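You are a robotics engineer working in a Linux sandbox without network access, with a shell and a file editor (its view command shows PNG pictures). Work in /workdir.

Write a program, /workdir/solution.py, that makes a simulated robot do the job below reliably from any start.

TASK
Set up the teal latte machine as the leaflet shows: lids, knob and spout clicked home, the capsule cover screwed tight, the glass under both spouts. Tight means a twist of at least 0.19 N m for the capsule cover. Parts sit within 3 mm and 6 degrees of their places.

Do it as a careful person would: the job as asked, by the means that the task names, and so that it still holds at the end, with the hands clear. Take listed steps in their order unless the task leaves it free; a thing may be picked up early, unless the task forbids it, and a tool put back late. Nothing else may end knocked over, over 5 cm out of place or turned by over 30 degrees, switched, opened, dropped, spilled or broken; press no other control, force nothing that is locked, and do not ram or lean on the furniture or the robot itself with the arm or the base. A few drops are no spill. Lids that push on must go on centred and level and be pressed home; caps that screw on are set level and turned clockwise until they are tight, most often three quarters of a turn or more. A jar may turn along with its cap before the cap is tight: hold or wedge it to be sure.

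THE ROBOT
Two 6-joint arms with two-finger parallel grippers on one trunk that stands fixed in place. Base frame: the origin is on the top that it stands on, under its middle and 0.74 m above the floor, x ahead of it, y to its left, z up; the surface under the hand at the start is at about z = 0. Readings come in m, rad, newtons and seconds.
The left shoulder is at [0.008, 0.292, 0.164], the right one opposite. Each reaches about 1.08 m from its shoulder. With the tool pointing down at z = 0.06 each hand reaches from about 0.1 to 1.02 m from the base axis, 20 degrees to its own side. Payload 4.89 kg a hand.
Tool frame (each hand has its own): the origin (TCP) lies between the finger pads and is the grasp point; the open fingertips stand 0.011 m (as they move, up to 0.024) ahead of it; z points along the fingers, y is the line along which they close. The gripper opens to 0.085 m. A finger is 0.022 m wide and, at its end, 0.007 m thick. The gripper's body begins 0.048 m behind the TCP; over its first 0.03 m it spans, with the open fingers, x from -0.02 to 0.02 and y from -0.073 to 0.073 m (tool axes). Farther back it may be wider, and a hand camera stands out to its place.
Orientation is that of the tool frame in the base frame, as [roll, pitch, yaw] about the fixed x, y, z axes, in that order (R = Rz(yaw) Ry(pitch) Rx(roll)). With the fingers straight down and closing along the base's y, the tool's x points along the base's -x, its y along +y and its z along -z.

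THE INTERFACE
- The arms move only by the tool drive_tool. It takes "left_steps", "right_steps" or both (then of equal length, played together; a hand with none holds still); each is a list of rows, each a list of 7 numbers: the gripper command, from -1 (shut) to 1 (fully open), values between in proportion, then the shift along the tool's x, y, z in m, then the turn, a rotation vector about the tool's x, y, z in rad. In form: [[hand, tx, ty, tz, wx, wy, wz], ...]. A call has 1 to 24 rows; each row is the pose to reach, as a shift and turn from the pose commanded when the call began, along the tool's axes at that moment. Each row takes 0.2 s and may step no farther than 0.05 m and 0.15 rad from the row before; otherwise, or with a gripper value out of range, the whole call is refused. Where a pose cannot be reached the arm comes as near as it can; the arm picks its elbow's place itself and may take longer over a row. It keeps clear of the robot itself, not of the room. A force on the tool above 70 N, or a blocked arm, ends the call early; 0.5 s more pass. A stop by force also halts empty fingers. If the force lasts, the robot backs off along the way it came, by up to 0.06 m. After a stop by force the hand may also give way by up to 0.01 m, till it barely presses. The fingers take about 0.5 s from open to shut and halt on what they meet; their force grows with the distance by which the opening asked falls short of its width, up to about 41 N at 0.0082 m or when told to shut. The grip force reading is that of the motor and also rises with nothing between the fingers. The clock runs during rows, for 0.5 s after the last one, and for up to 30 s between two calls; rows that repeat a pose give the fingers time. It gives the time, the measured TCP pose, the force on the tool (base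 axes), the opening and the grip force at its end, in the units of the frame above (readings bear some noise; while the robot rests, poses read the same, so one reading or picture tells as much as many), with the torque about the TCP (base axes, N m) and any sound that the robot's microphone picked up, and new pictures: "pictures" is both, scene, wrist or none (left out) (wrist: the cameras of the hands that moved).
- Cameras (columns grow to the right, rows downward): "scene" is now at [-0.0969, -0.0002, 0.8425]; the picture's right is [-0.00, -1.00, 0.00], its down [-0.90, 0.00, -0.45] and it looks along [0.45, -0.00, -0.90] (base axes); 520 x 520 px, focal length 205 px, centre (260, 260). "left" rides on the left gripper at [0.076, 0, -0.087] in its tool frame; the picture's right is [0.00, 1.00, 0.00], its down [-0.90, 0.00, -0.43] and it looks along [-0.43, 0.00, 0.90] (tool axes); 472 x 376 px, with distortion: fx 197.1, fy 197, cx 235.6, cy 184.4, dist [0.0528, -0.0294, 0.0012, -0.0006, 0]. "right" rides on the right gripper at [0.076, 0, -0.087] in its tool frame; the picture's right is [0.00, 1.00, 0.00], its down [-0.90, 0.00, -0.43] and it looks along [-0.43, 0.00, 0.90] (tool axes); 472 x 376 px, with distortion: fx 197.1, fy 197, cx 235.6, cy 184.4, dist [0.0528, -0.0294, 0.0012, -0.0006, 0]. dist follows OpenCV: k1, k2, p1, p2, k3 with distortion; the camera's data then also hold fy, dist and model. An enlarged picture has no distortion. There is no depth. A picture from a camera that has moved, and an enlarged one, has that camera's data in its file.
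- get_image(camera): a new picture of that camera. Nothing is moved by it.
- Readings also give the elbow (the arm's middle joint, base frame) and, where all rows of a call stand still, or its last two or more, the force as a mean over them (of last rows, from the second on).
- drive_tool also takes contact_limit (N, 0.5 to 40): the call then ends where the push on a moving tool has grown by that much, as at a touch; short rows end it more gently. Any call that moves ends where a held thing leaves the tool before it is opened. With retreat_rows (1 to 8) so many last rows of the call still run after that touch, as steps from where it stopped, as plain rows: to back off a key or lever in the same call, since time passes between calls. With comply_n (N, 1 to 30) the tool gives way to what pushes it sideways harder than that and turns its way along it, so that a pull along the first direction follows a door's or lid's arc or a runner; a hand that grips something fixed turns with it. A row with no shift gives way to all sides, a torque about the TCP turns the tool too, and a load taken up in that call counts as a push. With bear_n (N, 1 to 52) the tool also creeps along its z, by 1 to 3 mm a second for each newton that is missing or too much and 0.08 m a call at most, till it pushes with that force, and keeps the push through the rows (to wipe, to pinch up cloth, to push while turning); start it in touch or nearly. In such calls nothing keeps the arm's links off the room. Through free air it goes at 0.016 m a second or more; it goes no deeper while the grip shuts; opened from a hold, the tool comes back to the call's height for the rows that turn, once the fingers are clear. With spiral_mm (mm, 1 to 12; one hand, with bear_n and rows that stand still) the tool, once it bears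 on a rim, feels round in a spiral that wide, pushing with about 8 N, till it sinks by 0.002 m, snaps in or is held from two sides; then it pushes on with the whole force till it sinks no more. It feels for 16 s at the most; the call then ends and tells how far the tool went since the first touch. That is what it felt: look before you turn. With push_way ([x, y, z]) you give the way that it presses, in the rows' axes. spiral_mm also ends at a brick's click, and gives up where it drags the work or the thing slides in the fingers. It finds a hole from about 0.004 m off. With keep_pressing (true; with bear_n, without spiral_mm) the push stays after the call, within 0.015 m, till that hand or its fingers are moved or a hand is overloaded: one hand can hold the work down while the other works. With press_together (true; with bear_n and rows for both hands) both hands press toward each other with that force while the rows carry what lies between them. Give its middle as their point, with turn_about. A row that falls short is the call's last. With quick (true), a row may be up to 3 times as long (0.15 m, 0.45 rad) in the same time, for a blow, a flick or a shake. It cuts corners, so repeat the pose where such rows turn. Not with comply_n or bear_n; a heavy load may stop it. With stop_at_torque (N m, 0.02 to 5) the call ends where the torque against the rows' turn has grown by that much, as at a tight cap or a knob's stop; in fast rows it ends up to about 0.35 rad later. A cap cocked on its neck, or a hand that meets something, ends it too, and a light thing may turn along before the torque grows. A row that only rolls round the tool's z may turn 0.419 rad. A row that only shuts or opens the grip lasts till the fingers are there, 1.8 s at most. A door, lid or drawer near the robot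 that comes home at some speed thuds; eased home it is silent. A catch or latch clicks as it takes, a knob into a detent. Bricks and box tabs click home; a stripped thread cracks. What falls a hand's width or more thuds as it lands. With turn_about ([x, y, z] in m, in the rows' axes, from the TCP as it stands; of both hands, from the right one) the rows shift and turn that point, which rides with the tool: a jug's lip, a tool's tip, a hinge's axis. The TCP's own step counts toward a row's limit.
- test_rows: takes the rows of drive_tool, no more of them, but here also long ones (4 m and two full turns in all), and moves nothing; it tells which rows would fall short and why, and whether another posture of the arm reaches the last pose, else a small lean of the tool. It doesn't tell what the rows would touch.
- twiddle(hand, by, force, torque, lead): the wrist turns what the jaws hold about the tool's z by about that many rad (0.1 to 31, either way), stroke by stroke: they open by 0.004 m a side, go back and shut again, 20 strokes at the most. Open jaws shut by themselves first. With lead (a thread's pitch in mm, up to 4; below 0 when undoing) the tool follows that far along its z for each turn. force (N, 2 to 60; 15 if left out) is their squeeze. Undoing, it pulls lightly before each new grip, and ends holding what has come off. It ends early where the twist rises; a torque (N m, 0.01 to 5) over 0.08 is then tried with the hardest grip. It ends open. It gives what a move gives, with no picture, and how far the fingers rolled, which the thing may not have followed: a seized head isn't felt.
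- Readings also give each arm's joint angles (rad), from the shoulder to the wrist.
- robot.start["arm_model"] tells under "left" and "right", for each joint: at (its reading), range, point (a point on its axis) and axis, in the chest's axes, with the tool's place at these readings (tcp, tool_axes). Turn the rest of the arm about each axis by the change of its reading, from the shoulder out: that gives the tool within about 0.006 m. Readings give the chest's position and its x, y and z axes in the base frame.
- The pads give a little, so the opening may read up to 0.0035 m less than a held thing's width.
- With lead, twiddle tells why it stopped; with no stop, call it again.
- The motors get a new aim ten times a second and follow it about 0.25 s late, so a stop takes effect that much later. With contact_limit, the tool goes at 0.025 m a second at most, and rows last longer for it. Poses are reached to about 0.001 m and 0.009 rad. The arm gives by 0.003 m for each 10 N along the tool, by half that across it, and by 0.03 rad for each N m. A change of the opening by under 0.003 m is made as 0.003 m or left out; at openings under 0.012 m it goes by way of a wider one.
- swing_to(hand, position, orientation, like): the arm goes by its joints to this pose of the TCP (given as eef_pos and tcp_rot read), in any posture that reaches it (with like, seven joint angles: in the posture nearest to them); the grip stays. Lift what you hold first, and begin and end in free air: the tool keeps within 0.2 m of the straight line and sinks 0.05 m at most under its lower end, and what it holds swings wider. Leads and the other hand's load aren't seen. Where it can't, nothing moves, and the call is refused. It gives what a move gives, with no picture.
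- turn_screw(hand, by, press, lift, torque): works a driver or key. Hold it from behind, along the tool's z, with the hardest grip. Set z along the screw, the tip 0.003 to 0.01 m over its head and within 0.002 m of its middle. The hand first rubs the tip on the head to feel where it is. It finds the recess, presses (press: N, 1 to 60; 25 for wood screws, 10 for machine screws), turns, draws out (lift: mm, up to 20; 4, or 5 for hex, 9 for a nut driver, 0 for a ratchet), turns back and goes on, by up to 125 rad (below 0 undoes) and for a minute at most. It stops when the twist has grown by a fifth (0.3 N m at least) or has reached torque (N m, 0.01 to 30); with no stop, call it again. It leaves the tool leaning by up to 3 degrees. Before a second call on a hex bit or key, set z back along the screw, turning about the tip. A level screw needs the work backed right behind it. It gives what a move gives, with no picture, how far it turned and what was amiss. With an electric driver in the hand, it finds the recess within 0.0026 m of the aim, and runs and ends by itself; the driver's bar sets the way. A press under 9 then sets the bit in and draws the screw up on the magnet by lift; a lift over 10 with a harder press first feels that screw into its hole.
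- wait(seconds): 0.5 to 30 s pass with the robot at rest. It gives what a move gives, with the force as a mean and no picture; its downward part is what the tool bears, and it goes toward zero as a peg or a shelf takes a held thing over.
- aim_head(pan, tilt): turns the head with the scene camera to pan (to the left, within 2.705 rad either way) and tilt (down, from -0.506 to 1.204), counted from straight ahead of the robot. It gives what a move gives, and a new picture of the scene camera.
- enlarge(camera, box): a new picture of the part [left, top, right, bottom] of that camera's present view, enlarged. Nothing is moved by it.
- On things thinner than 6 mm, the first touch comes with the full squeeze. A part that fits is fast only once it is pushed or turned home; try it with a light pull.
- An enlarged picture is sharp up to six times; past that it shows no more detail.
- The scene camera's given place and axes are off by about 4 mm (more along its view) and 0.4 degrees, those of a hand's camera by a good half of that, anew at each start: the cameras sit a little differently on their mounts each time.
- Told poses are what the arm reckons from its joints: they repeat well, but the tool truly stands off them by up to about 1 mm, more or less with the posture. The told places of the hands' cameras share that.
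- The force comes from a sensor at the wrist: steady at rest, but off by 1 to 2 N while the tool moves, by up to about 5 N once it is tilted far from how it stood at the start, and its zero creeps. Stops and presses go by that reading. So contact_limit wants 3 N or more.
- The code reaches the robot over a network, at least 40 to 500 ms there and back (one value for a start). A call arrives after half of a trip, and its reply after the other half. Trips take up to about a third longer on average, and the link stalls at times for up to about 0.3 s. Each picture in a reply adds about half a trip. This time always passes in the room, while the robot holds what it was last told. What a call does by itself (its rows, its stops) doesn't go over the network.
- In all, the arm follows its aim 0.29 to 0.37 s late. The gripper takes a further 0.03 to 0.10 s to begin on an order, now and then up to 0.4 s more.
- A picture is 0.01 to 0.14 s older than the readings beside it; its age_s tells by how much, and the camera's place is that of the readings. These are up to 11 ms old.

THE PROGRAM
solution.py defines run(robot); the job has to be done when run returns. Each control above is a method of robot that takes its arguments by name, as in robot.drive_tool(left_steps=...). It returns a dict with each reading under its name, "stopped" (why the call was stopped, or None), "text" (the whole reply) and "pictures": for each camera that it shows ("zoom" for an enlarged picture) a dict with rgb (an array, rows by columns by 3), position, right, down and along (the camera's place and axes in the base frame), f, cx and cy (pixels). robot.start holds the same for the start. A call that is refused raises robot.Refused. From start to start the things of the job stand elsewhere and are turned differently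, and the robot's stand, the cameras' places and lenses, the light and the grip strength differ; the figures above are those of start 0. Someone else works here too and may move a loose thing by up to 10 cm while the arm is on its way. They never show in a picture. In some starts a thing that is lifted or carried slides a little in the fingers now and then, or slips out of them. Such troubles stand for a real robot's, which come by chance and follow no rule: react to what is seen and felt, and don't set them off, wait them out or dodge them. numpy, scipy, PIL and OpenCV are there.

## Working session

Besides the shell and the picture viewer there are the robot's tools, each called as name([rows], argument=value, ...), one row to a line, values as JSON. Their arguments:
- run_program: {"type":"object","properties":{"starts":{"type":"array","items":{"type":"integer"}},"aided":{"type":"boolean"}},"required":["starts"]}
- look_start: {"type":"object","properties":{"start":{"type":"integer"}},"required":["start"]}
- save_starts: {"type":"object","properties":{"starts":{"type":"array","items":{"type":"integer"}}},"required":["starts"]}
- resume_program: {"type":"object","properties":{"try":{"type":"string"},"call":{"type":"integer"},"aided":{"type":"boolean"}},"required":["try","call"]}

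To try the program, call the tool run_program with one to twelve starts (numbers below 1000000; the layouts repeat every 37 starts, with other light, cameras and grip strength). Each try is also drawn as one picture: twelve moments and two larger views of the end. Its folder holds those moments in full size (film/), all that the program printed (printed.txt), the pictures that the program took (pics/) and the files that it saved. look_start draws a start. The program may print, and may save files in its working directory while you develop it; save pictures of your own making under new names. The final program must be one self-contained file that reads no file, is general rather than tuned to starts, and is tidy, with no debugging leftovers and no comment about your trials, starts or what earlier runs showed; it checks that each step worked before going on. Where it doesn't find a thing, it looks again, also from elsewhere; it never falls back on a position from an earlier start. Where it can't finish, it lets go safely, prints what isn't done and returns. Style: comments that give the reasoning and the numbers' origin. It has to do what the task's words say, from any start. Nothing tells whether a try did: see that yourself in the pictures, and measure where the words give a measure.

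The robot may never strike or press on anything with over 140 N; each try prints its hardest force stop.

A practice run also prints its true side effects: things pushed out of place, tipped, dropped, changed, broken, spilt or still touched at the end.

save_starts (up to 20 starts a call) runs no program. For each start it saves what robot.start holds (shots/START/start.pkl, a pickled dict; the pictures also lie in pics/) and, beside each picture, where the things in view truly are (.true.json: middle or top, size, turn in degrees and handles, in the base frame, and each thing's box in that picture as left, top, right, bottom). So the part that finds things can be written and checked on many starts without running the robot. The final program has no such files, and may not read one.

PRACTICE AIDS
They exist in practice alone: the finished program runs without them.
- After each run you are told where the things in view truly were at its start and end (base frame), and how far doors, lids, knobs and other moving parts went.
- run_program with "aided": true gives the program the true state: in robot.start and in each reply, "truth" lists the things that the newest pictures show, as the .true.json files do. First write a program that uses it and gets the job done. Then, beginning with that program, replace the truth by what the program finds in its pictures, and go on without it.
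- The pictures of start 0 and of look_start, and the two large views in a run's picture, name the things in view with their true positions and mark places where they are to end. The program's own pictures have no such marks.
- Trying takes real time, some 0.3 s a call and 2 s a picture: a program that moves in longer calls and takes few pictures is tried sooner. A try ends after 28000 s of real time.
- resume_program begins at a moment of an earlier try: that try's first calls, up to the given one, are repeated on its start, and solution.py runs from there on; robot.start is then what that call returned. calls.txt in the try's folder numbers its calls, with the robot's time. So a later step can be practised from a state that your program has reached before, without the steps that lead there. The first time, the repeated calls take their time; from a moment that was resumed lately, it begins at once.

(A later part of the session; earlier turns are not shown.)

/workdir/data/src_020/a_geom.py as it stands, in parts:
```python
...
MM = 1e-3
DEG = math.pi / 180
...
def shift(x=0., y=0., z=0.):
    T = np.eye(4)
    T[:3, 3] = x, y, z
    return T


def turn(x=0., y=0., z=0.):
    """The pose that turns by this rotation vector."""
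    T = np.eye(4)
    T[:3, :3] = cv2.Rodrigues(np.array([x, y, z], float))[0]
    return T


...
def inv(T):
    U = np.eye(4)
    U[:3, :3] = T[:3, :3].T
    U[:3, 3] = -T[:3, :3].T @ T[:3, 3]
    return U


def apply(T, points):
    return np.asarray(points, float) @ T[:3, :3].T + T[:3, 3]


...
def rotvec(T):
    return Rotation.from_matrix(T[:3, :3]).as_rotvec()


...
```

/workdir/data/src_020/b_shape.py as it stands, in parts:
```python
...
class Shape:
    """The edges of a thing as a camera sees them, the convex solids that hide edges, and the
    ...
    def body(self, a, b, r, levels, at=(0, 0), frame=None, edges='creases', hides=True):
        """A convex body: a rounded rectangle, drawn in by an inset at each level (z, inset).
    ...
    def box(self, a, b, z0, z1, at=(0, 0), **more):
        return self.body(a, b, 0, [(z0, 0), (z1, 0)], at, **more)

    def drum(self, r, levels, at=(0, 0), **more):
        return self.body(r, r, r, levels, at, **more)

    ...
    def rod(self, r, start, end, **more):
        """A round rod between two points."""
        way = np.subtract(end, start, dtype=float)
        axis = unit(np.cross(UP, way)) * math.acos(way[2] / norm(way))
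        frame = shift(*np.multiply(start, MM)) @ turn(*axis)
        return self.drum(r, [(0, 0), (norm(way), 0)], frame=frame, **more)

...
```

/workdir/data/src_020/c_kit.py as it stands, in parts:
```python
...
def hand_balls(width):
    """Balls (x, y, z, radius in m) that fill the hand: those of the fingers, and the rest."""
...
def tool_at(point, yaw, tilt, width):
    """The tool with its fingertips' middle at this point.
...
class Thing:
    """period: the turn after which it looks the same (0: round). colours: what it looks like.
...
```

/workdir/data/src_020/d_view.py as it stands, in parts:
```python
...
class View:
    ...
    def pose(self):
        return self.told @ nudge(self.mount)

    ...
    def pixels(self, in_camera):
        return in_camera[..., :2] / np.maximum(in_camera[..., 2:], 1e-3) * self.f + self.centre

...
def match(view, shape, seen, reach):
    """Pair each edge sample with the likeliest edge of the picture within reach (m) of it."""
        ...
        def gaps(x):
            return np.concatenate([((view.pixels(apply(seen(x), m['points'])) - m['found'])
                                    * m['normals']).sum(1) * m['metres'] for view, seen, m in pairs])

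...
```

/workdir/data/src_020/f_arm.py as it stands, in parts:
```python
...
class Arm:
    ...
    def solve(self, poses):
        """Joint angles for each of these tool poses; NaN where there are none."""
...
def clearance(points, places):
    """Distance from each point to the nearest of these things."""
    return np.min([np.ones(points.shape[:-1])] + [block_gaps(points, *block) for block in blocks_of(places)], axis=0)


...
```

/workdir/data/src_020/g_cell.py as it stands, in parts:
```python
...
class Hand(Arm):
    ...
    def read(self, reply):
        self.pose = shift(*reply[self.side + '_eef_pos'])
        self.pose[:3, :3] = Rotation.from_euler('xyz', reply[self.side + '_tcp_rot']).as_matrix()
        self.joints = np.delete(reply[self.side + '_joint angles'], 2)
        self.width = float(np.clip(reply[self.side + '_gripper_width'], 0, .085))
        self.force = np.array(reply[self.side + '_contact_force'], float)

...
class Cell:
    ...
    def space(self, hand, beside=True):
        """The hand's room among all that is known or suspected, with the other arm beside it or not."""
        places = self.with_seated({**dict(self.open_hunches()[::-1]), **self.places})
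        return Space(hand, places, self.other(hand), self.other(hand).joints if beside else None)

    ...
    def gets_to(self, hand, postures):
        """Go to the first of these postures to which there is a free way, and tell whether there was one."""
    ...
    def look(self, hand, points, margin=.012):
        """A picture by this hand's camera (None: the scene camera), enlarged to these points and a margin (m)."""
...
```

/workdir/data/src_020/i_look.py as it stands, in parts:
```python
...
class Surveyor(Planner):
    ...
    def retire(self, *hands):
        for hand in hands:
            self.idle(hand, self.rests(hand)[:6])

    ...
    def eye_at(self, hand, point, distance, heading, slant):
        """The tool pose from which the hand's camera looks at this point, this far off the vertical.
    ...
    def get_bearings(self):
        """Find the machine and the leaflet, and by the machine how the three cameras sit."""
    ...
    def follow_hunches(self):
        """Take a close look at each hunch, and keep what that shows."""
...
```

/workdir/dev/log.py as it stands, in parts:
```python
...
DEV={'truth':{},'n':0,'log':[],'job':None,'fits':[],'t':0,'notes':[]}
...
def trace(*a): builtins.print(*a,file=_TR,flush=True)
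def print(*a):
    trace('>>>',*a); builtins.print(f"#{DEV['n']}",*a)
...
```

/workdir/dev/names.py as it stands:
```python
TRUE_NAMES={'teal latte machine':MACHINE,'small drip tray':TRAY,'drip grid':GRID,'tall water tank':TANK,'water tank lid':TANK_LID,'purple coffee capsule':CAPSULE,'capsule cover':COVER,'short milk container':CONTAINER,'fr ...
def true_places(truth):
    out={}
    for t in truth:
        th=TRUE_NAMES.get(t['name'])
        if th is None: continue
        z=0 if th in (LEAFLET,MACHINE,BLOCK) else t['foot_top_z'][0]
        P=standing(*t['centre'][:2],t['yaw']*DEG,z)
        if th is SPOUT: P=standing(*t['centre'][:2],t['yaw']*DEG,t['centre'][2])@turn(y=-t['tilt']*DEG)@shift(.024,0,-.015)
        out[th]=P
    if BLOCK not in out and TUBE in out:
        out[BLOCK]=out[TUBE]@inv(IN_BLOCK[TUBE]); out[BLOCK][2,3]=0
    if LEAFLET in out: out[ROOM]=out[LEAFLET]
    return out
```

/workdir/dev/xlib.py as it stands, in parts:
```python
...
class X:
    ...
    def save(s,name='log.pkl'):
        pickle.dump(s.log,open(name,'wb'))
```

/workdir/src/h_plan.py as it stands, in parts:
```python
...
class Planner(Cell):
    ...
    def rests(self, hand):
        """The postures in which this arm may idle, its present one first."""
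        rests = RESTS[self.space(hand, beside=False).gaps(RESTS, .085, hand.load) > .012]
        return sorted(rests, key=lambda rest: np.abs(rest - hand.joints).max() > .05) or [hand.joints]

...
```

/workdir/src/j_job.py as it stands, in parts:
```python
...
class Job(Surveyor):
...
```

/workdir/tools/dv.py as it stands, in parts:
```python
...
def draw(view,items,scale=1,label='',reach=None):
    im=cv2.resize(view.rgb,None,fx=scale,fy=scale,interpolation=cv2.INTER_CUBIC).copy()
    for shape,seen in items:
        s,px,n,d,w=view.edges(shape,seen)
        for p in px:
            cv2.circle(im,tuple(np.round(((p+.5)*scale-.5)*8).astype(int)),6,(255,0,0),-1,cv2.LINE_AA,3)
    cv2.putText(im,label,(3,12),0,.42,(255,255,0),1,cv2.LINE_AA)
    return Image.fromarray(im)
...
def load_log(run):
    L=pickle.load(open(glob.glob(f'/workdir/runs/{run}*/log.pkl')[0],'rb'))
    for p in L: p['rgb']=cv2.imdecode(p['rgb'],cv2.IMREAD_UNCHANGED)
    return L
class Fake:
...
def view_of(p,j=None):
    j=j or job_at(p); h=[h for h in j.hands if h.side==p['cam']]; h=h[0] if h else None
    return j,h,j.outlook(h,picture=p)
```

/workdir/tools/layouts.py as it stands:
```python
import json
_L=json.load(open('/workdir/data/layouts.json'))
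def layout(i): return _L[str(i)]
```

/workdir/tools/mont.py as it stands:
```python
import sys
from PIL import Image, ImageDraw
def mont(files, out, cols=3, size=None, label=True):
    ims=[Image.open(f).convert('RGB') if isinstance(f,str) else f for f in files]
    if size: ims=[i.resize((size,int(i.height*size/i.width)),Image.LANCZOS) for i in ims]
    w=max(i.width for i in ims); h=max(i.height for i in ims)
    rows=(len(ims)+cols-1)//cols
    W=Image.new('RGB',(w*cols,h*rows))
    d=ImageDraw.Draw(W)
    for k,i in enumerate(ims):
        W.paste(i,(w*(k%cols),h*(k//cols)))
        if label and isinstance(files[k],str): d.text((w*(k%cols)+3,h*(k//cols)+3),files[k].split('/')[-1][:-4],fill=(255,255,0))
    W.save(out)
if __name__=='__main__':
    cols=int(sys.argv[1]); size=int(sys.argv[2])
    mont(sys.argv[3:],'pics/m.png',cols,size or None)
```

```bash
cd /workdir && cat > dev/u4.py <<'E'
exec(open('/workdir/tools/dv.py').read())
ims=[]
def wire(shape_blocks):
    pass
M2=Shape().drum(58, [(0, 0), (42, 0)]).box(98, 31, 0, 118, (-15, 0)).rod(38, (-8, 0, 100), (-100, 0, 500))
for run,n in [a.split(':') for a in sys.argv[1:]]:
    L=load_log(run); p=[p for p in L if p['n']==int(n)][0]
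    j,h,v=view_of(p); v.places={}; v.screens=[]; v.balls=np.array([[9,9,9,.001]])
    ims.append(draw(v,[(M2,inv(v.pose))],1.35,f'{run} {n} {(v.pose[:3,3]*1e3).round()}'))
W=Image.new('RGB',(ims[0].width*2,ims[0].height*((len(ims)+1)//2)))
for k,im in enumerate(ims): W.paste(im,(k%2*im.width,k//2*im.height))
W.save('pics/m.png')
E
python3 dev/u4.py 021_start18:84 021_start15:298 021_start19:41 021_start23:26
```

```text
(no output)
```

View /workdir/pics/m.png

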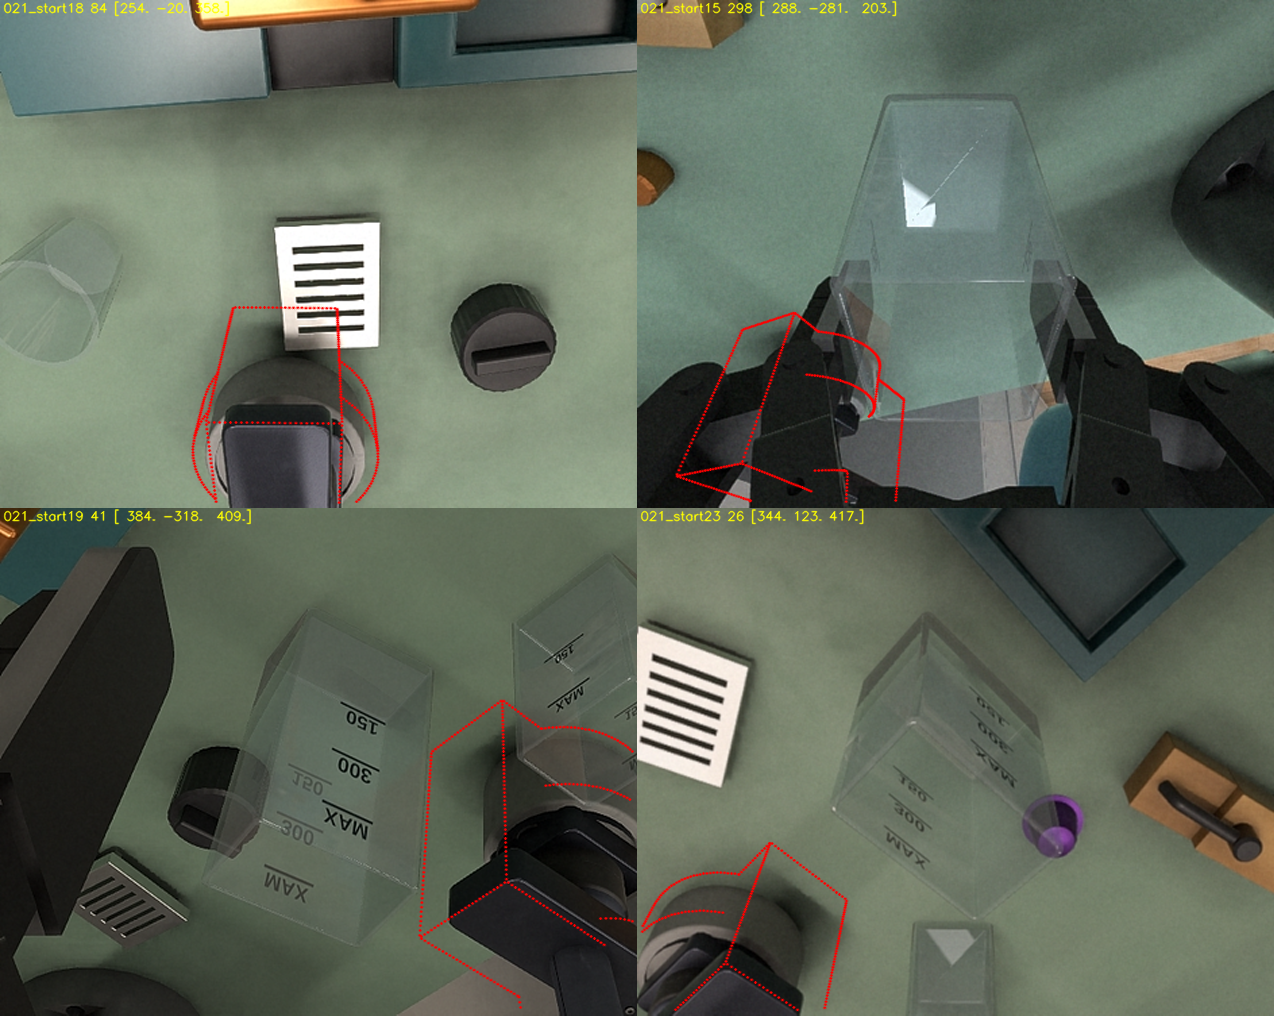

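```bash
cd /workdir && cat tools/build.py; cat > dev/mastlook.py <<'E'

def _mast(robot):
    job=Job(robot); DEV['job']=job
    job.get_bearings()
    job.follow_hunches()
    pts=[(x,y,z) for x in (-.13,.11) for y in (-.06,.06) for z in (0,.25)]
    for hand in job.hands:
        job.retire(*job.hands)
        s=hand.base[1]*hand.mirror[1]
        for heading,slant,dist in [(h,sl,d) for h in np.sign(s)*np.array([-150,-135,-120,-100,-165]) for sl,d in ((70,.33),(55,.33),(40,.36))]:
            q=hand.solve(job.eye_at(hand,(0.02,0,.09),dist,heading*DEG,slant*DEG))[0]
            if job.space(hand).gaps(q,hand.width)[0]>.02 and job.gets_to(hand,[q]):
                job.look(hand,pts,0); print('look',hand.side,heading,slant)
    job.retire(*job.hands)
_run=_mast
E
python3 tools/build.py names log mastlook; python3 - <<'E'
exec(open('/workdir/tools/dv.py').read())
from layouts import layout
j=Job(Fake(0)); j.places.update(true_places(layout(22).values()))
for h in j.hands: h.joints=j.rests(h)[0]
for hand in j.hands:
    s=hand.base[1]*hand.mirror[1]
    for heading in range(-180,180,20):
      for slant,dist in ((80,.33),(70,.33),(55,.33),(40,.36),(70,.22)):
            T=j.eye_at(hand,(0.02,0,.09),dist,heading*DEG,slant*DEG)
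            q=hand.solve(T)[0]
            g=j.space(hand).gaps(q,hand.width)[0]
            if g>.02: print(hand.side,heading,slant,dist,(T@hand.camera.on_carrier)[:3,3]*1e3)
E
```

```text
import sys,glob
parts=sorted(glob.glob('/workdir/src/*.py'))+['/workdir/dev/%s.py'%n for n in sys.argv[1:]]
open('/workdir/solution.py','w').write(''.join(open(p).read() for p in parts))
compile(open('/workdir/solution.py').read(),'solution.py','exec')
print('built',sum(1 for _ in open('/workdir/solution.py')),'lines')
built 2517 lines
left -180 70 0.33 [330.1    0.38 202.87]
left -180 55 0.33 [290.32   0.38 279.28]
left -180 40 0.36 [251.4    0.42 365.78]
left -180 70 0.22 [226.73   0.25 165.24]
left -160 55 0.33 [273.89  92.81 279.28]
left -160 40 0.36 [237.31  79.54 365.78]
left -160 70 0.22 [214.18  70.95 165.24]
left -140 80 0.33 [268.71 209.19 147.3 ]
left -140 70 0.33 [257.3  199.62 202.87]
left -140 55 0.33 [226.83 174.05 279.28]
left -140 40 0.36 [197.   149.06 365.78]
left -140 70 0.22 [178.2  133.08 165.24]
left -120 55 0.33 [154.83 234.29 279.28]
left -120 40 0.36 [135.34 200.61 365.78]
left -120 70 0.22 [123.15 179.16 165.24]
left -40 80 0.33 [-229.2   208.61  147.3 ]
left -40 70 0.33 [-217.79  199.04  202.87]
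left -20 80 0.33 [-285.52  110.79  147.3 ]
left -20 70 0.33 [-271.53  105.7   202.87]
left 0 80 0.33 [-304.99   -0.38  147.3 ]
left 140 40 0.36 [ 197.53 -148.42  365.78]
left 140 70 0.22 [ 178.53 -132.69  165.24]
left 160 55 0.33 [274.15 -92.1  279.28]
left 160 40 0.36 [237.59 -78.75 365.78]
left 160 70 0.22 [214.35 -70.47 165.24]
right -180 70 0.33 [330.1    0.32 202.87]
right -180 55 0.33 [290.32   0.32 279.28]
right -180 40 0.36 [251.4    0.35 365.78]
right -180 70 0.22 [226.73   0.21 165.24]
right -160 55 0.33 [273.91  92.76 279.28]
right -160 40 0.36 [237.33  79.47 365.78]
right -160 70 0.22 [214.19  70.91 165.24]
right -140 40 0.36 [197.04 149.01 365.78]
right -140 70 0.22 [178.23 133.05 165.24]
right 0 80 0.33 [-304.99   -0.32  147.3 ]
right 20 80 0.33 [-285.28 -111.45  147.3 ]
right 20 70 0.33 [-271.29 -106.36  202.87]
right 40 80 0.33 [-228.75 -209.14  147.3 ]
right 40 70 0.33 [-217.34 -199.57  202.87]
right 40 55 0.33 [-186.87 -174.    279.28]
right 60 55 0.33 [-114.88 -234.26  279.28]
right 60 40 0.36 [ -95.4  -200.58  365.78]
right 80 40 0.36 [ -19.84 -227.95  365.78]
right 100 40 0.36 [  60.53 -227.83  365.78]
right 120 55 0.33 [ 155.44 -233.94  279.28]
right 120 40 0.36 [ 136.   -200.23  365.78]
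right 120 70 0.22 [ 123.55 -178.93  165.24]
right 140 70 0.33 [ 257.75 -199.08  202.87]
right 140 55 0.33 [ 227.28 -173.51  279.28]
right 140 40 0.36 [ 197.49 -148.48  365.78]
right 140 70 0.22 [ 178.5  -132.72  165.24]
right 160 80 0.33 [ 325.5  -110.85  147.3 ]
right 160 70 0.33 [ 311.51 -105.76  202.87]
right 160 55 0.33 [274.13 -92.15 279.28]
right 160 40 0.36 [237.57 -78.82 365.78]
right 160 70 0.22 [214.34 -70.51 165.24]
```

```bash
cd /workdir && sed -i 's/^        for heading,slant,dist in .*/        for heading,slant,dist in [(-np.sign(s)*h,sl,d) for h,sl,d in ((160,70,.22),(140,70,.22),(120,70,.22),(120,55,.33),(100,40,.36))]:/' dev/mastlook.py && python3 tools/build.py names log mastlook
```

```text
built 2517 lines
```

run_program(starts=[22], aided=true)

```text
start 22: the program ran to its end; ended at 174 s after 75 calls; force stops 0; side effects: none; picture: runs/022_start22/film.png
truly, at the start (base frame, m): teal latte machine middle [0.364, 0.08, 0.092], turned -91.0 degrees; small drip tray middle [0.192, 0.325, 0.012], turned -14.0 degrees; drip grid middle [0.186, 0.17, 0.007], turned -43.0 degrees; tall water tank middle [0.391, 0.302, 0.07], turned -89.0 degrees; purple coffee capsule middle [0.238, 0.008, 0.013], turned -75.0 degrees; short milk container middle [0.472, -0.276, 0.048], turned -1.0 degrees; suction tube middle [0.257, -0.207, 0.069], turned -86.0 degrees; latte glass middle [0.33, 0.519, 0.038], turned -5.0 degrees; water tank lid middle [0.389, 0.417, 0.013], turned -27.0 degrees; capsule cover middle [0.166, -0.24, 0.023], turned 134.0 degrees; frothing lid middle [0.4, -0.171, 0.015], turned 95.0 degrees; froth knob middle [0.323, -0.133, 0.011], turned -9.0 degrees; milk spout middle [0.252, -0.135, 0.038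], turned -86.0 degrees; leaflet middle [0.574, 0.08, 0.233], turned -90.0 degrees; letter d middle [0.393, -0.396, 0.038], turned -90.0 degrees; letter e middle [0.393, -0.442, 0.038], turned -90.0 degrees
truly, at the end (base frame, m): teal latte machine middle [0.364, 0.08, 0.092], turned -91.0 degrees; small drip tray middle [0.192, 0.325, 0.012], turned -14.0 degrees; drip grid middle [0.186, 0.17, 0.007], turned -43.0 degrees; tall water tank middle [0.391, 0.302, 0.07], turned -89.0 degrees; purple coffee capsule middle [0.238, 0.008, 0.013], turned -75.0 degrees; short milk container middle [0.472, -0.276, 0.048], turned -1.0 degrees; suction tube middle [0.257, -0.207, 0.069], turned -86.0 degrees; latte glass middle [0.33, 0.519, 0.038], turned -5.0 degrees; water tank lid middle [0.389, 0.417, 0.013], turned -27.0 degrees; capsule cover middle [0.166, -0.24, 0.023], turned 134.0 degrees; frothing lid middle [0.4, -0.171, 0.015], turned 95.0 degrees; froth knob middle [0.323, -0.133, 0.011], turned -9.0 degrees; milk spout middle [0.252, -0.135, 0.038], turned -86.0 degrees; leaflet middle [0.574, 0.08, 0.233], turned -90.0 degrees; letter d middle [0.393, -0.396, 0.038], turned -90.0 degrees; letter h middle [0.337, -0.396, 0.038], turned -90.0 degrees
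#55 look left -160.0 70
#57 look left -140.0 70
#59 look left -120.0 70
#61 look left -120.0 55
#65 look right 160.0 70
#67 look right 140.0 70
#69 look right 120.0 70
#71 look right 120.0 55
#73 look right 100.0 40
off: 12
calls 75 time 173 cpu 41
```

```bash
cd /workdir && python3 dev/u4.py 022_start22:57 022_start22:59 022_start22:69 022_start22:71
```

```text
(no output)
```

View /workdir/pics/m.png

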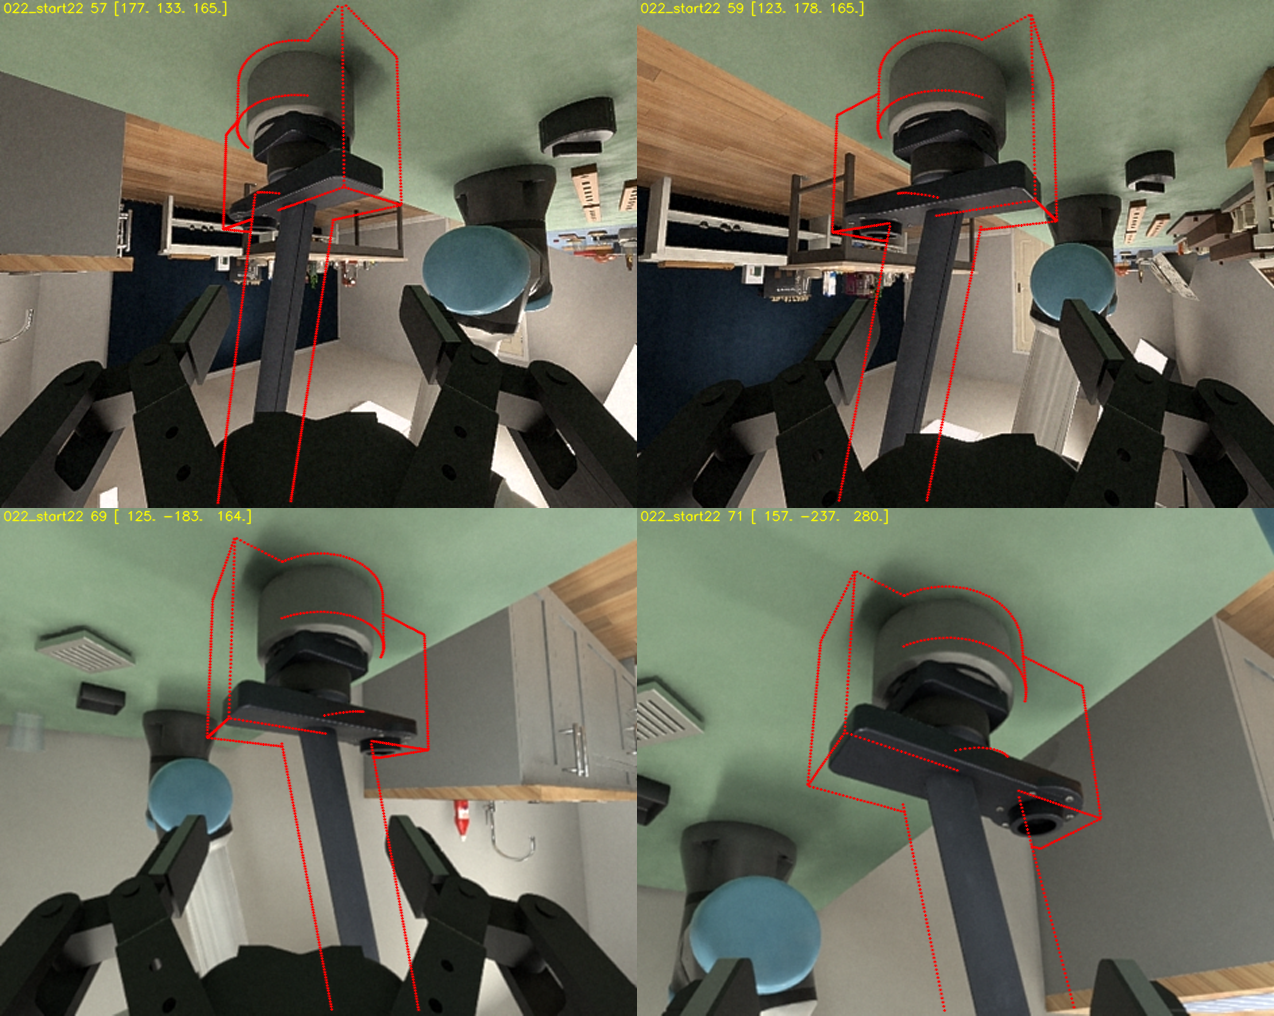

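```bash
cd /workdir && cat > dev/u5.py <<'E'
exec(open('/workdir/tools/dv.py').read())
from scipy.optimize import minimize
L=load_log('022_start22'); V=[]
for p in L:
    if p['n'] in (55,57,59,61,65,67,69,71,73):
        j,h,v=view_of(p); v.places={}; V.append(v)
def score(shape,reach=2.5):
    t=w=0
    for v in V:
        m=match(v,shape,inv(v.pose),reach*MM)
        if not m: continue
        gap=((v.pixels(apply(inv(v.pose),m['points']))-m['found'])*m['normals']).sum(1)*m['metres']
        t+=(m['weight']*np.exp(-(gap/(reach*.5*MM))**2)).sum(); w+=m['full'].sum()
    return t/max(w,1)
def climb(make,x,steps):
    x=np.array(x,float)
    for reach,k in ((6,3),(4,1.5),(2.5,.7)):
        best=score(make(x),reach)
        for _ in range(6):
            ch=False
            for i in range(len(x)):
                for s in (-2,-1,1,2):
                    y=x.copy(); y[i]+=s*k*steps[i]; sc=score(make(y),reach)
                    if sc>best+1e-4: best,x,ch=sc,y,True
            if not ch: break
    print(x,best,flush=True); return make(x)
plate=climb(lambda x:Shape().body((x[0]-x[1])/2,x[2],8,[(x[3],0),(x[4],0)],((x[0]+x[1])/2,x[5])),[75,-105,25,97,113,0],[1]*6)
drum=climb(lambda x:Shape().drum(x[0],[(0,0),(x[1],0)],(x[2],x[3])),[50,45,0,0],[1]*4)
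def post(x):
    return Shape().box(x[0],x[1],0,300,frame=shift(x[2]*MM,x[4]*MM,.113)@turn(y=x[3]*DEG))
po=climb(post,[13,13,-10,-13,0],[1,1,1,.5,1])
ims=[draw(v,[(s,inv(v.pose)) for s in (plate,drum,po)],1.35) for v in (V[1],V[2],V[7],V[8])]
W=Image.new('RGB',(ims[0].width*2,ims[0].height*2))
for k,im in enumerate(ims): W.paste(im,(k%2*im.width,k//2*im.height))
W.save('pics/m.png')
E
timeout 550 python3 dev/u5.py
```

```text
[  68.4 -110.2   21.2  103.   109.3    1.5] 0.3971008401704036
[50.  44.2  0.   0. ] 0.5443698260172012
[  0.3   14.6  -12.9  -13.35   0.  ] 0.5353529121231048
```

View /workdir/pics/m.png

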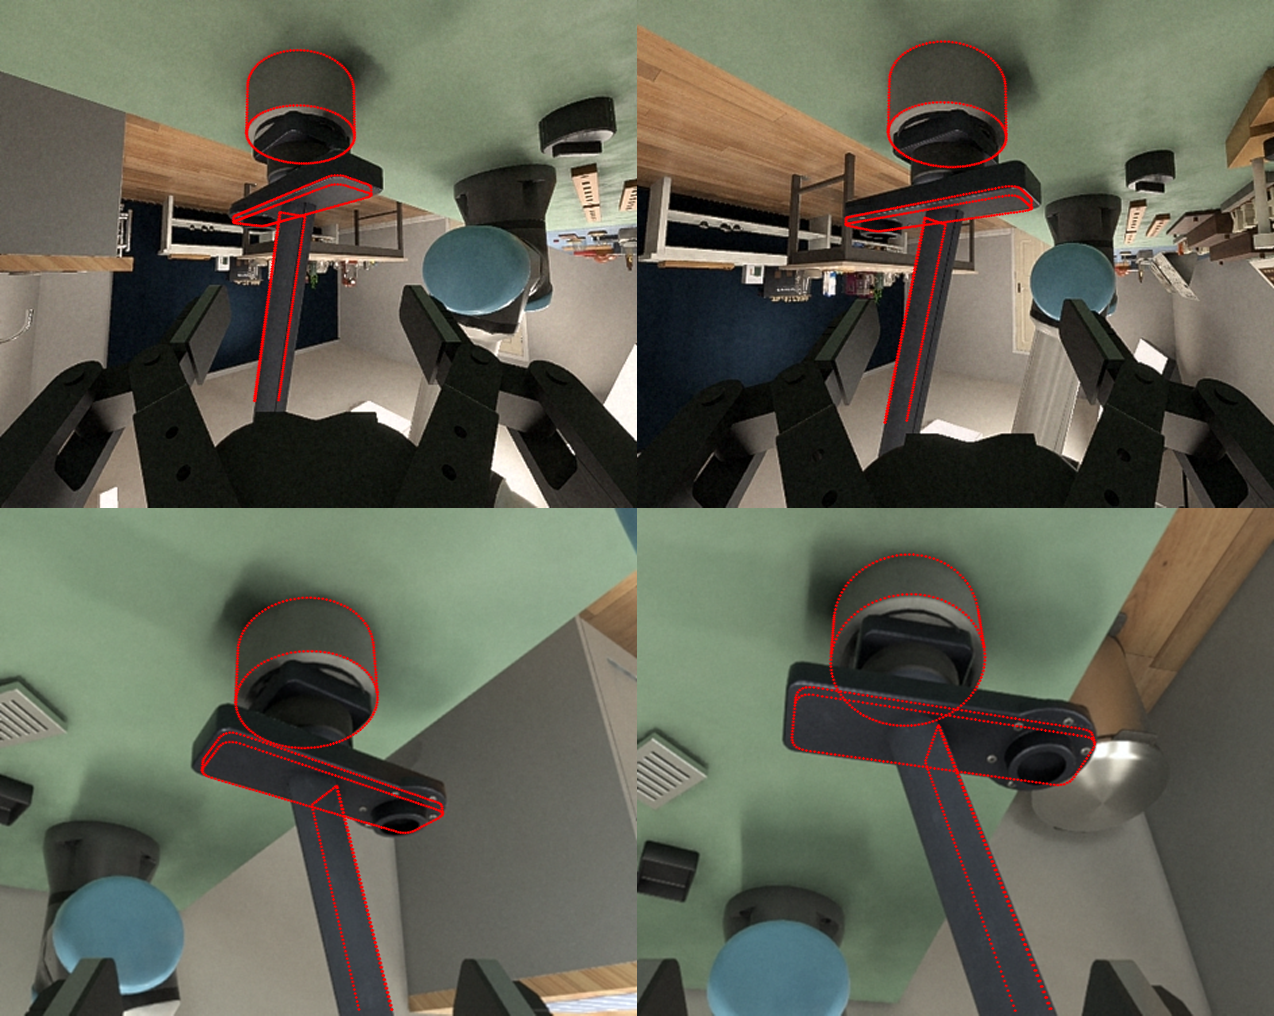

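```bash
cd /workdir && sed -i 's/\[75,-105,25,97,113,0\],\[1\]\*6/[74,-110,24,88,105,0],[.3]*6/; s/\[13,13,-10,-13,0\],\[1,1,1,.5,1\]/[13,14,0,-13.3,0],[.3,.3,.3,.15,.3]/; s/x\[4\]\*MM,.113)/x[4]*MM,.105)/' dev/u5.py && timeout 550 python3 dev/u5.py
```

```text
[  74.   -107.48   26.7    89.56  106.11    0.21] 0.6536094628313306
[50.  44.2  0.   0. ] 0.5443698260172012
[  9.64  13.1   -2.49 -13.41  -0.21] 0.5268527300224197
```

View /workdir/pics/m.png

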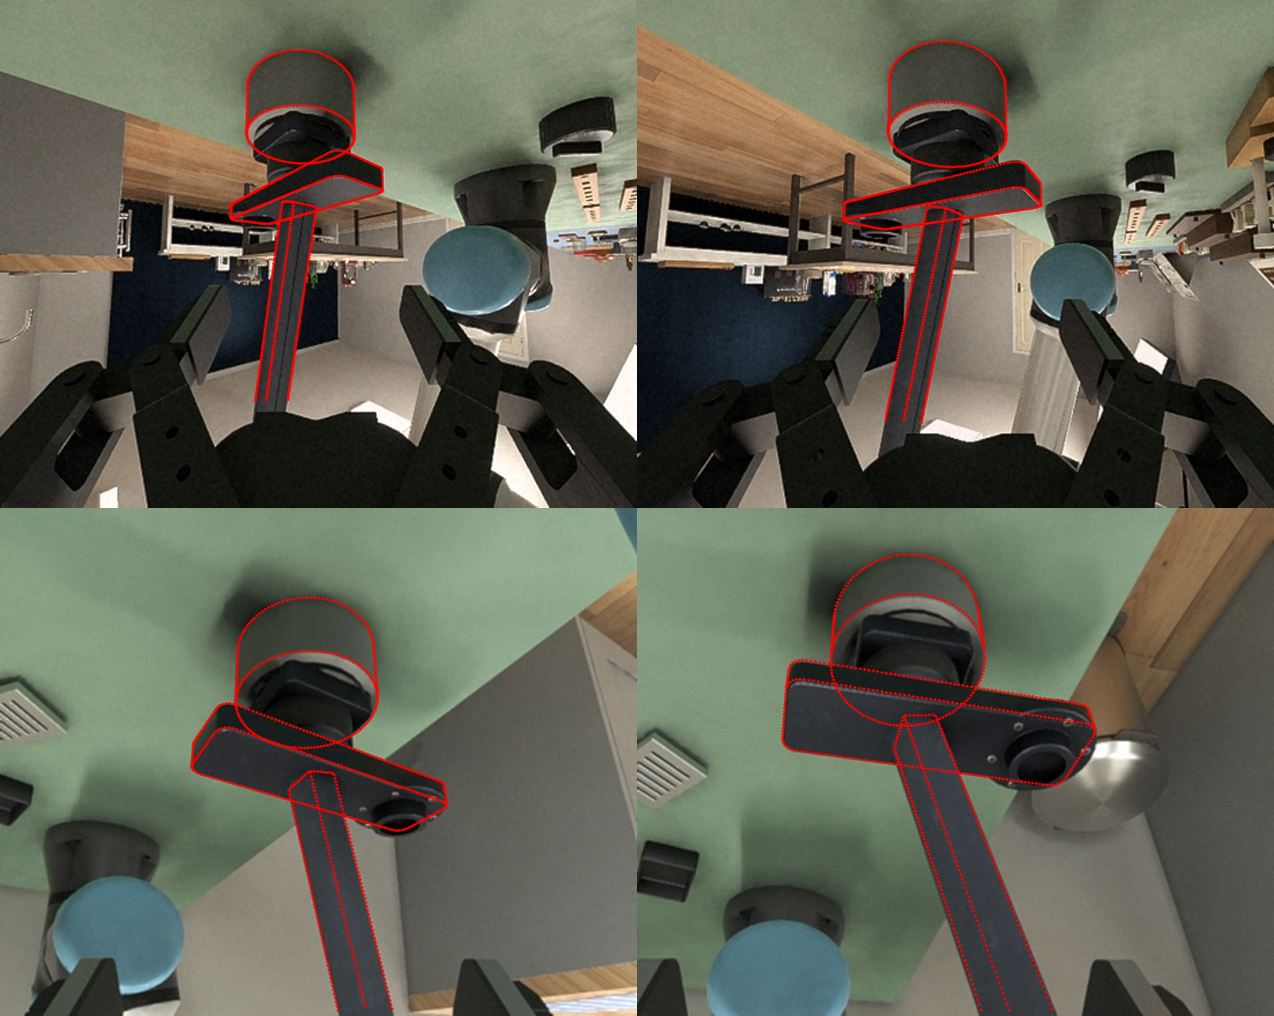

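```bash
cd /workdir && cat > dev/mastlook.py <<'E'

def _mast(robot):
    job=Job(robot); DEV['job']=job
    THIN=Thing('m',Shape().drum(50,[(0,0),(44,0)]).drum(42,[(44,0),(90,0)]).box(91,27,89.5,106,(-17,0)).box(10,13,0,700,frame=shift(-.0025,0,.105)@turn(y=-13.4*DEG)))
    for hand in job.hands[::-1]:
      for z,yaw,tilt,y in [(.012,0,12,-.02),(.012,0,0,-.0),(.012,180,-24,0),(.012,180,0,0),(.012,90,0,0),(.012,-90,0,0),(.012,180,20,0),(.15,0,0,0),(.15,180,0,0),(.25,90,0,0)]:
        xs=np.linspace(.25,.02,24)
        poses=[tool_at((x,y,z),yaw*DEG,tilt*DEG,.068) for x in xs]
        steps=[inv(hand.pose)@p for p in poses]
        rows=[[.068/.0425-1,*map(float,s[:3,3]),*map(float,rotvec(s))] for s in steps]
        try: r=robot.test_rows(**{hand.side+'_steps':rows})
        except robot.Refused as e: trace('refused',e); continue
        f,b=hand_balls(.068); B=np.vstack([f,b])
        g=[(clearance(apply(p,B[:,:3]),{THIN:np.eye(4)})-B[:,3]).min()*1e3 for p in poses]
        trace(hand.side,z,yaw,tilt,np.round(g).astype(int)); trace('   ',r['text'][:900])
_run=_mast
E
python3 tools/build.py names log mastlook
```

```text
built 2518 lines
```

run_program(starts=[22], aided=true)

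```text
start 22: the program ran to its end; ended at 3 s after 21 calls; force stops 0; side effects: none; picture: runs/023_start22/film.png
truly, at the start (base frame, m): teal latte machine middle [0.364, 0.08, 0.092], turned -91.0 degrees; small drip tray middle [0.192, 0.325, 0.012], turned -14.0 degrees; drip grid middle [0.186, 0.17, 0.007], turned -43.0 degrees; tall water tank middle [0.391, 0.302, 0.07], turned -89.0 degrees; purple coffee capsule middle [0.238, 0.008, 0.013], turned -75.0 degrees; short milk container middle [0.472, -0.276, 0.048], turned -1.0 degrees; suction tube middle [0.257, -0.207, 0.069], turned -86.0 degrees; latte glass middle [0.33, 0.519, 0.038], turned -5.0 degrees; water tank lid middle [0.389, 0.417, 0.013], turned -27.0 degrees; capsule cover middle [0.166, -0.24, 0.023], turned 134.0 degrees; frothing lid middle [0.4, -0.171, 0.015], turned 95.0 degrees; froth knob middle [0.323, -0.133, 0.011], turned -9.0 degrees; milk spout middle [0.252, -0.135, 0.038], turned -86.0 degrees; leaflet middle [0.574, 0.08, 0.233], turned -90.0 degrees; letter d middle [0.393, -0.396, 0.038], turned -90.0 degrees; letter e middle [0.393, -0.442, 0.038], turned -90.0 degrees
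truly, at the end (base frame, m): teal latte machine middle [0.364, 0.08, 0.092], turned -91.0 degrees; small drip tray middle [0.192, 0.325, 0.012], turned -14.0 degrees; drip grid middle [0.186, 0.17, 0.007], turned -43.0 degrees; tall water tank middle [0.391, 0.302, 0.07], turned -89.0 degrees; purple coffee capsule middle [0.238, 0.008, 0.013], turned -75.0 degrees; short milk container middle [0.472, -0.276, 0.048], turned -1.0 degrees; suction tube middle [0.257, -0.207, 0.069], turned -86.0 degrees; latte glass middle [0.33, 0.519, 0.038], turned -5.0 degrees; water tank lid middle [0.389, 0.417, 0.013], turned -27.0 degrees; capsule cover middle [0.166, -0.24, 0.023], turned 134.0 degrees; frothing lid middle [0.4, -0.171, 0.015], turned 95.0 degrees; froth knob middle [0.323, -0.133, 0.011], turned -9.0 degrees; milk spout middle [0.252, -0.135, 0.038], turned -86.0 degrees; leaflet middle [0.574, 0.08, 0.233], turned -90.0 degrees; letter d middle [0.393, -0.396, 0.038], turned -90.0 degrees; letter e middle [0.393, -0.442, 0.038], turned -90.0 degrees
off: 12
calls 21 time 0 cpu 1
```

```bash
cd /workdir && cut -c1-620 runs/023_start22/trace.txt | head -48
```

```text
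right 0.012 0 12 [ 51  41  31  21  11   1  -9 -18 -19 -19 -19 -19 -19 -19 -19 -19 -19 -19 -19 -19 -20 -25 -32 -33]
    right hand would fall short: row 13, 14, 15, 16, 17, 18, 19, 20, 21, 22, 23, 24 (row 13: the arm would meet the robot's body; short by 0.008 m and 0.0 rad; no clear posture reaches the last pose from here)
right 0.012 0 0 [ 75  66  56  47  37  28  19  11   5   1   1   1   1   1   1  -6 -16 -25 -27 -20 -20 -20 -20 -20]
    right hand would fall short: row 16, 17, 18, 19, 20, 21, 22, 23, 24 (row 16: the arm would meet the robot's body; short by 0.009 m and 0.0 rad; no clear posture reaches the last pose from here)
right 0.012 180 -24 [ 68  58  48  38  28  18   8  -1 -10 -16 -25 -25 -25 -25 -25 -25 -25 -31 -41 -49 -49 -46 -36 -26]
    right hand would fall short: row 13, 14, 15, 16, 17, 18, 19, 20, 21, 22, 23, 24 (row 13: the arm would meet the robot's body; short by 0.004 m and 0.0 rad; no clear posture reaches the last pose from here)
right 0.012 180 0 [117 107  97  87  78  68  58  48  39  29  20  12   4   0   0   0  -2 -11 -20 -20 -20 -23 -27 -20]
    right hand would fall short: row 20, 21, 22, 23, 24 (row 20: the arm would meet the robot's body; short by 0.01 m and 0.0 rad; no clear posture reaches the last pose from here)
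right 0.012 90 0 [106  96  86  76  66  56  46  36  26  16   7  -3  -6  -6  -6 -12 -19 -27 -27 -27 -27 -27 -26 -27]
    right hand would fall short: row 16, 17, 18, 19, 20, 21, 22, 23, 24 (row 16: the arm would meet the robot's body; short by 0.011 m and 0.0 rad; no clear posture reaches the last pose from here)
right 0.012 -90 0 [106  96  86  76  66  56  46  36  26  16   7  -3  -6  -6  -6 -12 -19 -27 -27 -27 -27 -27 -26 -27]
    right hand would fall short: row 16, 17, 18, 19, 20, 21, 22, 23, 24 (row 16: the arm would meet the robot's body; short by 0.011 m and 0.0 rad; no clear posture reaches the last pose from here)
right 0.012 180 20 [159 149 139 129 119 109  99  90  80  70  61  51  42  33  25  17  11   8   4  -3 -13 -18 -18 -18]
    right hand would fall short: row 23, 24 (row 23: the arm would meet the robot's body; short by 0.01 m and 0.0 rad; no clear posture reaches the last pose from here)
right 0.15 0 0 [164 159 153 143 133 123 114 104  94  85  75  65  55  46  36  26  16   7  -3 -13 -22 -30 -20 -13]
    right hand would fall short: row 19, 20, 21, 22, 23, 24 (row 19: the arm would meet the robot's body; short by 0.005 m and 0.0 rad; no clear posture reaches the last pose from here; it does with the tool turned by [-0.524, 0.0, 0.0] rad about the base axes)
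right 0.15 180 0 [172 162 153 143 134 125 115 106  97  89  81  73  65  59  53  49  46  45  38  28  19   9  -1 -11]
    right hand would fall short: row 23, 24 (row 23: the arm would meet the robot's body; short by 0.007 m and 0.0 rad; no clear posture reaches the last pose from here; it does with the tool turned by [-0.192, 0.192, 0.0] rad about the base axes)
right 0.25 90 0 [199 192 186 180 174 166 156 147 137 127 117 108  98  88  78  69  59  49  40  30  20  10   1  -9]
    right hand would fall short: row 22, 23, 24 (row 22: the arm would meet the robot's body; short by 0.005 m and 0.0 rad; no clear posture reaches the last pose from here)
left 0.012 0 12 [ 51  41  31  21  11   1  -9 -18 -19 -19 -19 -19 -19 -19 -19 -19 -19 -19 -19 -19 -20 -25 -32 -33]
    left hand would fall short: row 13, 14, 15, 16, 17, 18, 19, 20, 21, 22, 23, 24 (row 13: the arm would meet the robot's body; short by 0.009 m and 0.0 rad; no clear posture reaches the last pose from here)
left 0.012 0 0 [ 75  66  56  47  37  28  19  11   5   1   1   1   1   1   1  -6 -16 -25 -27 -20 -20 -20 -20 -20]
    left hand would fall short: row 16, 17, 18, 19, 20, 21, 22, 23, 24 (row 16: the arm would meet the robot's body; short by 0.009 m and 0.0 rad; no clear posture reaches the last pose from here)
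left 0.012 180 -24 [ 68  58  48  38  28  18   8  -1 -10 -16 -25 -25 -25 -25 -25 -25 -25 -31 -41 -49 -49 -46 -36 -26]
    left hand would fall short: row 1, 2, 3, 4, 5, 6, 7, 8, 9, 10, 11, 12, 13, 14, 15, 16, 17, 18, 19, 20, 21, 22, 23, 24 (row 1: joint 6 at its end (1 is at the shoulder); short by 0.113 m and 0.838 rad; no clear posture reaches the last pose from here)
left 0.012 180 0 [117 107  97  87  78  68  58  48  39  29  20  12   4   0   0   0  -2 -11 -20 -20 -20 -23 -27 -20]
    left hand would fall short: row 1, 2, 3, 4, 5, 6, 7, 8, 9, 10, 11, 12, 13, 14, 15, 16, 17, 18, 19, 20, 21, 22, 23, 24 (row 1: joint 6 at its end (1 is at the shoulder); short by 0.107 m and 0.803 rad; no clear posture reaches the last pose from here)
left 0.012 90 0 [106  96  86  76  66  56  46  36  26  16   7  -3  -6  -6  -6 -12 -19 -27 -27 -27 -27 -27 -26 -27]
    left hand would fall short: row 16, 17, 18, 19, 20, 21, 22, 23, 24 (row 16: the arm would meet the robot's body; short by 0.011 m and 0.0 rad; no clear posture reaches the last pose from here)
left 0.012 -90 0 [106  96  86  76  66  56  46  36  26  16   7  -3  -6  -6  -6 -12 -19 -27 -27 -27 -27 -27 -26 -27]
    left hand would fall short: row 16, 17, 18, 19, 20, 21, 22, 23, 24 (row 16: the arm would meet the robot's body; short by 0.011 m and 0.0 rad; no clear posture reaches the last pose from here)
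left 0.012 180 20 [159 149 139 129 119 109  99  90  80  70  61  51  42  33  25  17  11   8   4  -3 -13 -18 -18 -18]
    left hand would fall short: row 1, 2, 3, 4, 5, 6, 7, 8, 9, 10, 11, 12, 13, 14, 15, 16, 17, 18, 19, 20, 21, 22, 23, 24 (row 1: joint 6 at its end (1 is at the shoulder); short by 0.097 m and 0.716 rad; no clear posture reaches the last pose from here)
left 0.15 0 0 [164 159 153 143 133 123 114 104  94  85  75  65  55  46  36  26  16   7  -3 -13 -22 -30 -20 -13]
    left hand would fall short: row 19, 20, 21, 22, 23, 24 (row 19: the arm would meet the robot's body; short by 0.006 m and 0.0 rad; no clear posture reaches the last pose from here; it does with the tool turned by [-0.524, 0.0, 0.0] rad about the base axes)
left 0.15 180 0 [172 162 153 143 134 125 115 106  97  89  81  73  65  59  53  49  46  45  38  28  19   9  -1 -11]
    left hand would fall short: row 1, 2, 3, 4, 5, 6, 7, 8, 9, 10, 11, 12, 13, 14, 15, 16, 17, 18, 19, 20, 21, 22, 23, 24 (row 1: joint 6 at its end (1 is at the shoulder); short by 0.081 m and 0.803 rad; no clear posture reaches the last pose from here; it does with the tool turned by [-0.192, 0.192, 0.0] rad about the base axes)
left 0.25 90 0 [199 192 186 180 174 166 156 147 137 127 117 108  98  88  78  69  59  49  40  30  20  10   1  -9]
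    left hand would fall short: row 22, 23, 24 (row 22: the arm would meet the robot's body; short by 0.005 m and 0.0 rad; no clear posture reaches the last pose from here)
final drip tray [-244.96 -131.25   -8.  ] 77.0
final drip grid [ -89.88 -134.54  -26.  ] 48.0
final water tank [-131.44    3.12  -13.  ] 2.0
final tank lid [-246.38   -0.89 -147.  ] 64.0
final capsule [  71.19 -149.92 -175.  ] 0.0
final capsule cover [ 320.41 -217.59 -175.  ] -0.0
final milk container [259.06 159.2  -13.  ] -90.0
final frothing lid [ 155.33   85.38 -102.  ] -174.0
```

```bash
cd /workdir && python3 - <<'E'
import pickle,glob,re,json
import numpy as np
for d in sorted(glob.glob('shots/*/start.pkl'))[:14]:
    s=pickle.load(open(d,'rb'))
    print(d,[ (k,v) for k,v in s.items() if 'head' in k], np.round(s['pictures']['scene']['position'],3), s.get('chest position'))
for d in sorted(glob.glob('runs/021_*/pics/000_scene.json')):
    j=json.load(open(d)); print(d,np.round(j.get('position',j.get('pos')),3))
E
```

```text
shots/0/start.pkl [('head pan, tilt', [-0.003, 1.108])] [-0.097 -0.     0.842] [-0.0, -0.0001, 0.164]
shots/1/start.pkl [('head pan, tilt', [0.08, 1.089])] [-0.096  0.005  0.844] [-0.0001, 0.0001, 0.164]
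shots/10/start.pkl [('head pan, tilt', [0.072, 1.169])] [-0.102  0.004  0.839] [-0.0001, 0.0001, 0.164]
shots/11/start.pkl [('head pan, tilt', [0.278, 1.038])] [-0.095  0.018  0.847] [0.0, 0.0, 0.1637]
shots/2/start.pkl [('head pan, tilt', [0.103, 1.045])] [-0.093  0.007  0.847] [0.0, 0.0002, 0.164]
shots/3/start.pkl [('head pan, tilt', [0.223, 0.972])] [-0.09   0.016  0.852] [0.0001, 0.0001, 0.1641]
shots/4/start.pkl [('head pan, tilt', [0.246, 1.126])] [-0.1    0.015  0.842] [0.0001, 0.0001, 0.164]
shots/5/start.pkl [('head pan, tilt', [-0.019, 1.051])] [-0.093 -0.001  0.846] [-0.0001, 0.0001, 0.1641]
shots/6/start.pkl [('head pan, tilt', [0.246, 1.1])] [-0.098  0.015  0.843] [0.0001, 0.0001, 0.164]
shots/7/start.pkl [('head pan, tilt', [0.054, 1.007])] [-0.09   0.004  0.849] [0.0, -0.0, 0.1641]
shots/8/start.pkl [('head pan, tilt', [-0.003, 1.166])] [-0.101 -0.     0.839] [-0.0002, -0.0, 0.1642]
shots/9/start.pkl [('head pan, tilt', [-0.208, 0.949])] [-0.088 -0.015  0.853] [0.0, 0.0001, 0.1639]
runs/021_start12/pics/000_scene.json [-0.098  0.01   0.843]
runs/021_start13/pics/000_scene.json [-0.1   -0.005  0.84 ]
runs/021_start14/pics/000_scene.json [-0.094  0.005  0.846]
runs/021_start15/pics/000_scene.json [-0.097  0.009  0.843]
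runs/021_start16/pics/000_scene.json [-0.099 -0.001  0.84 ]
runs/021_start17/pics/000_scene.json [-0.096  0.004  0.843]
runs/021_start18/pics/000_scene.json [-0.093 -0.004  0.846]
runs/021_start19/pics/000_scene.json [-0.095 -0.012  0.845]
runs/021_start20/pics/000_scene.json [-0.09   0.012  0.85 ]
runs/021_start21/pics/000_scene.json [-0.099  0.003  0.841]
runs/021_start22/pics/000_scene.json [-0.097  0.012  0.843]
runs/021_start23/pics/000_scene.json [-0.106  0.017  0.837]
```

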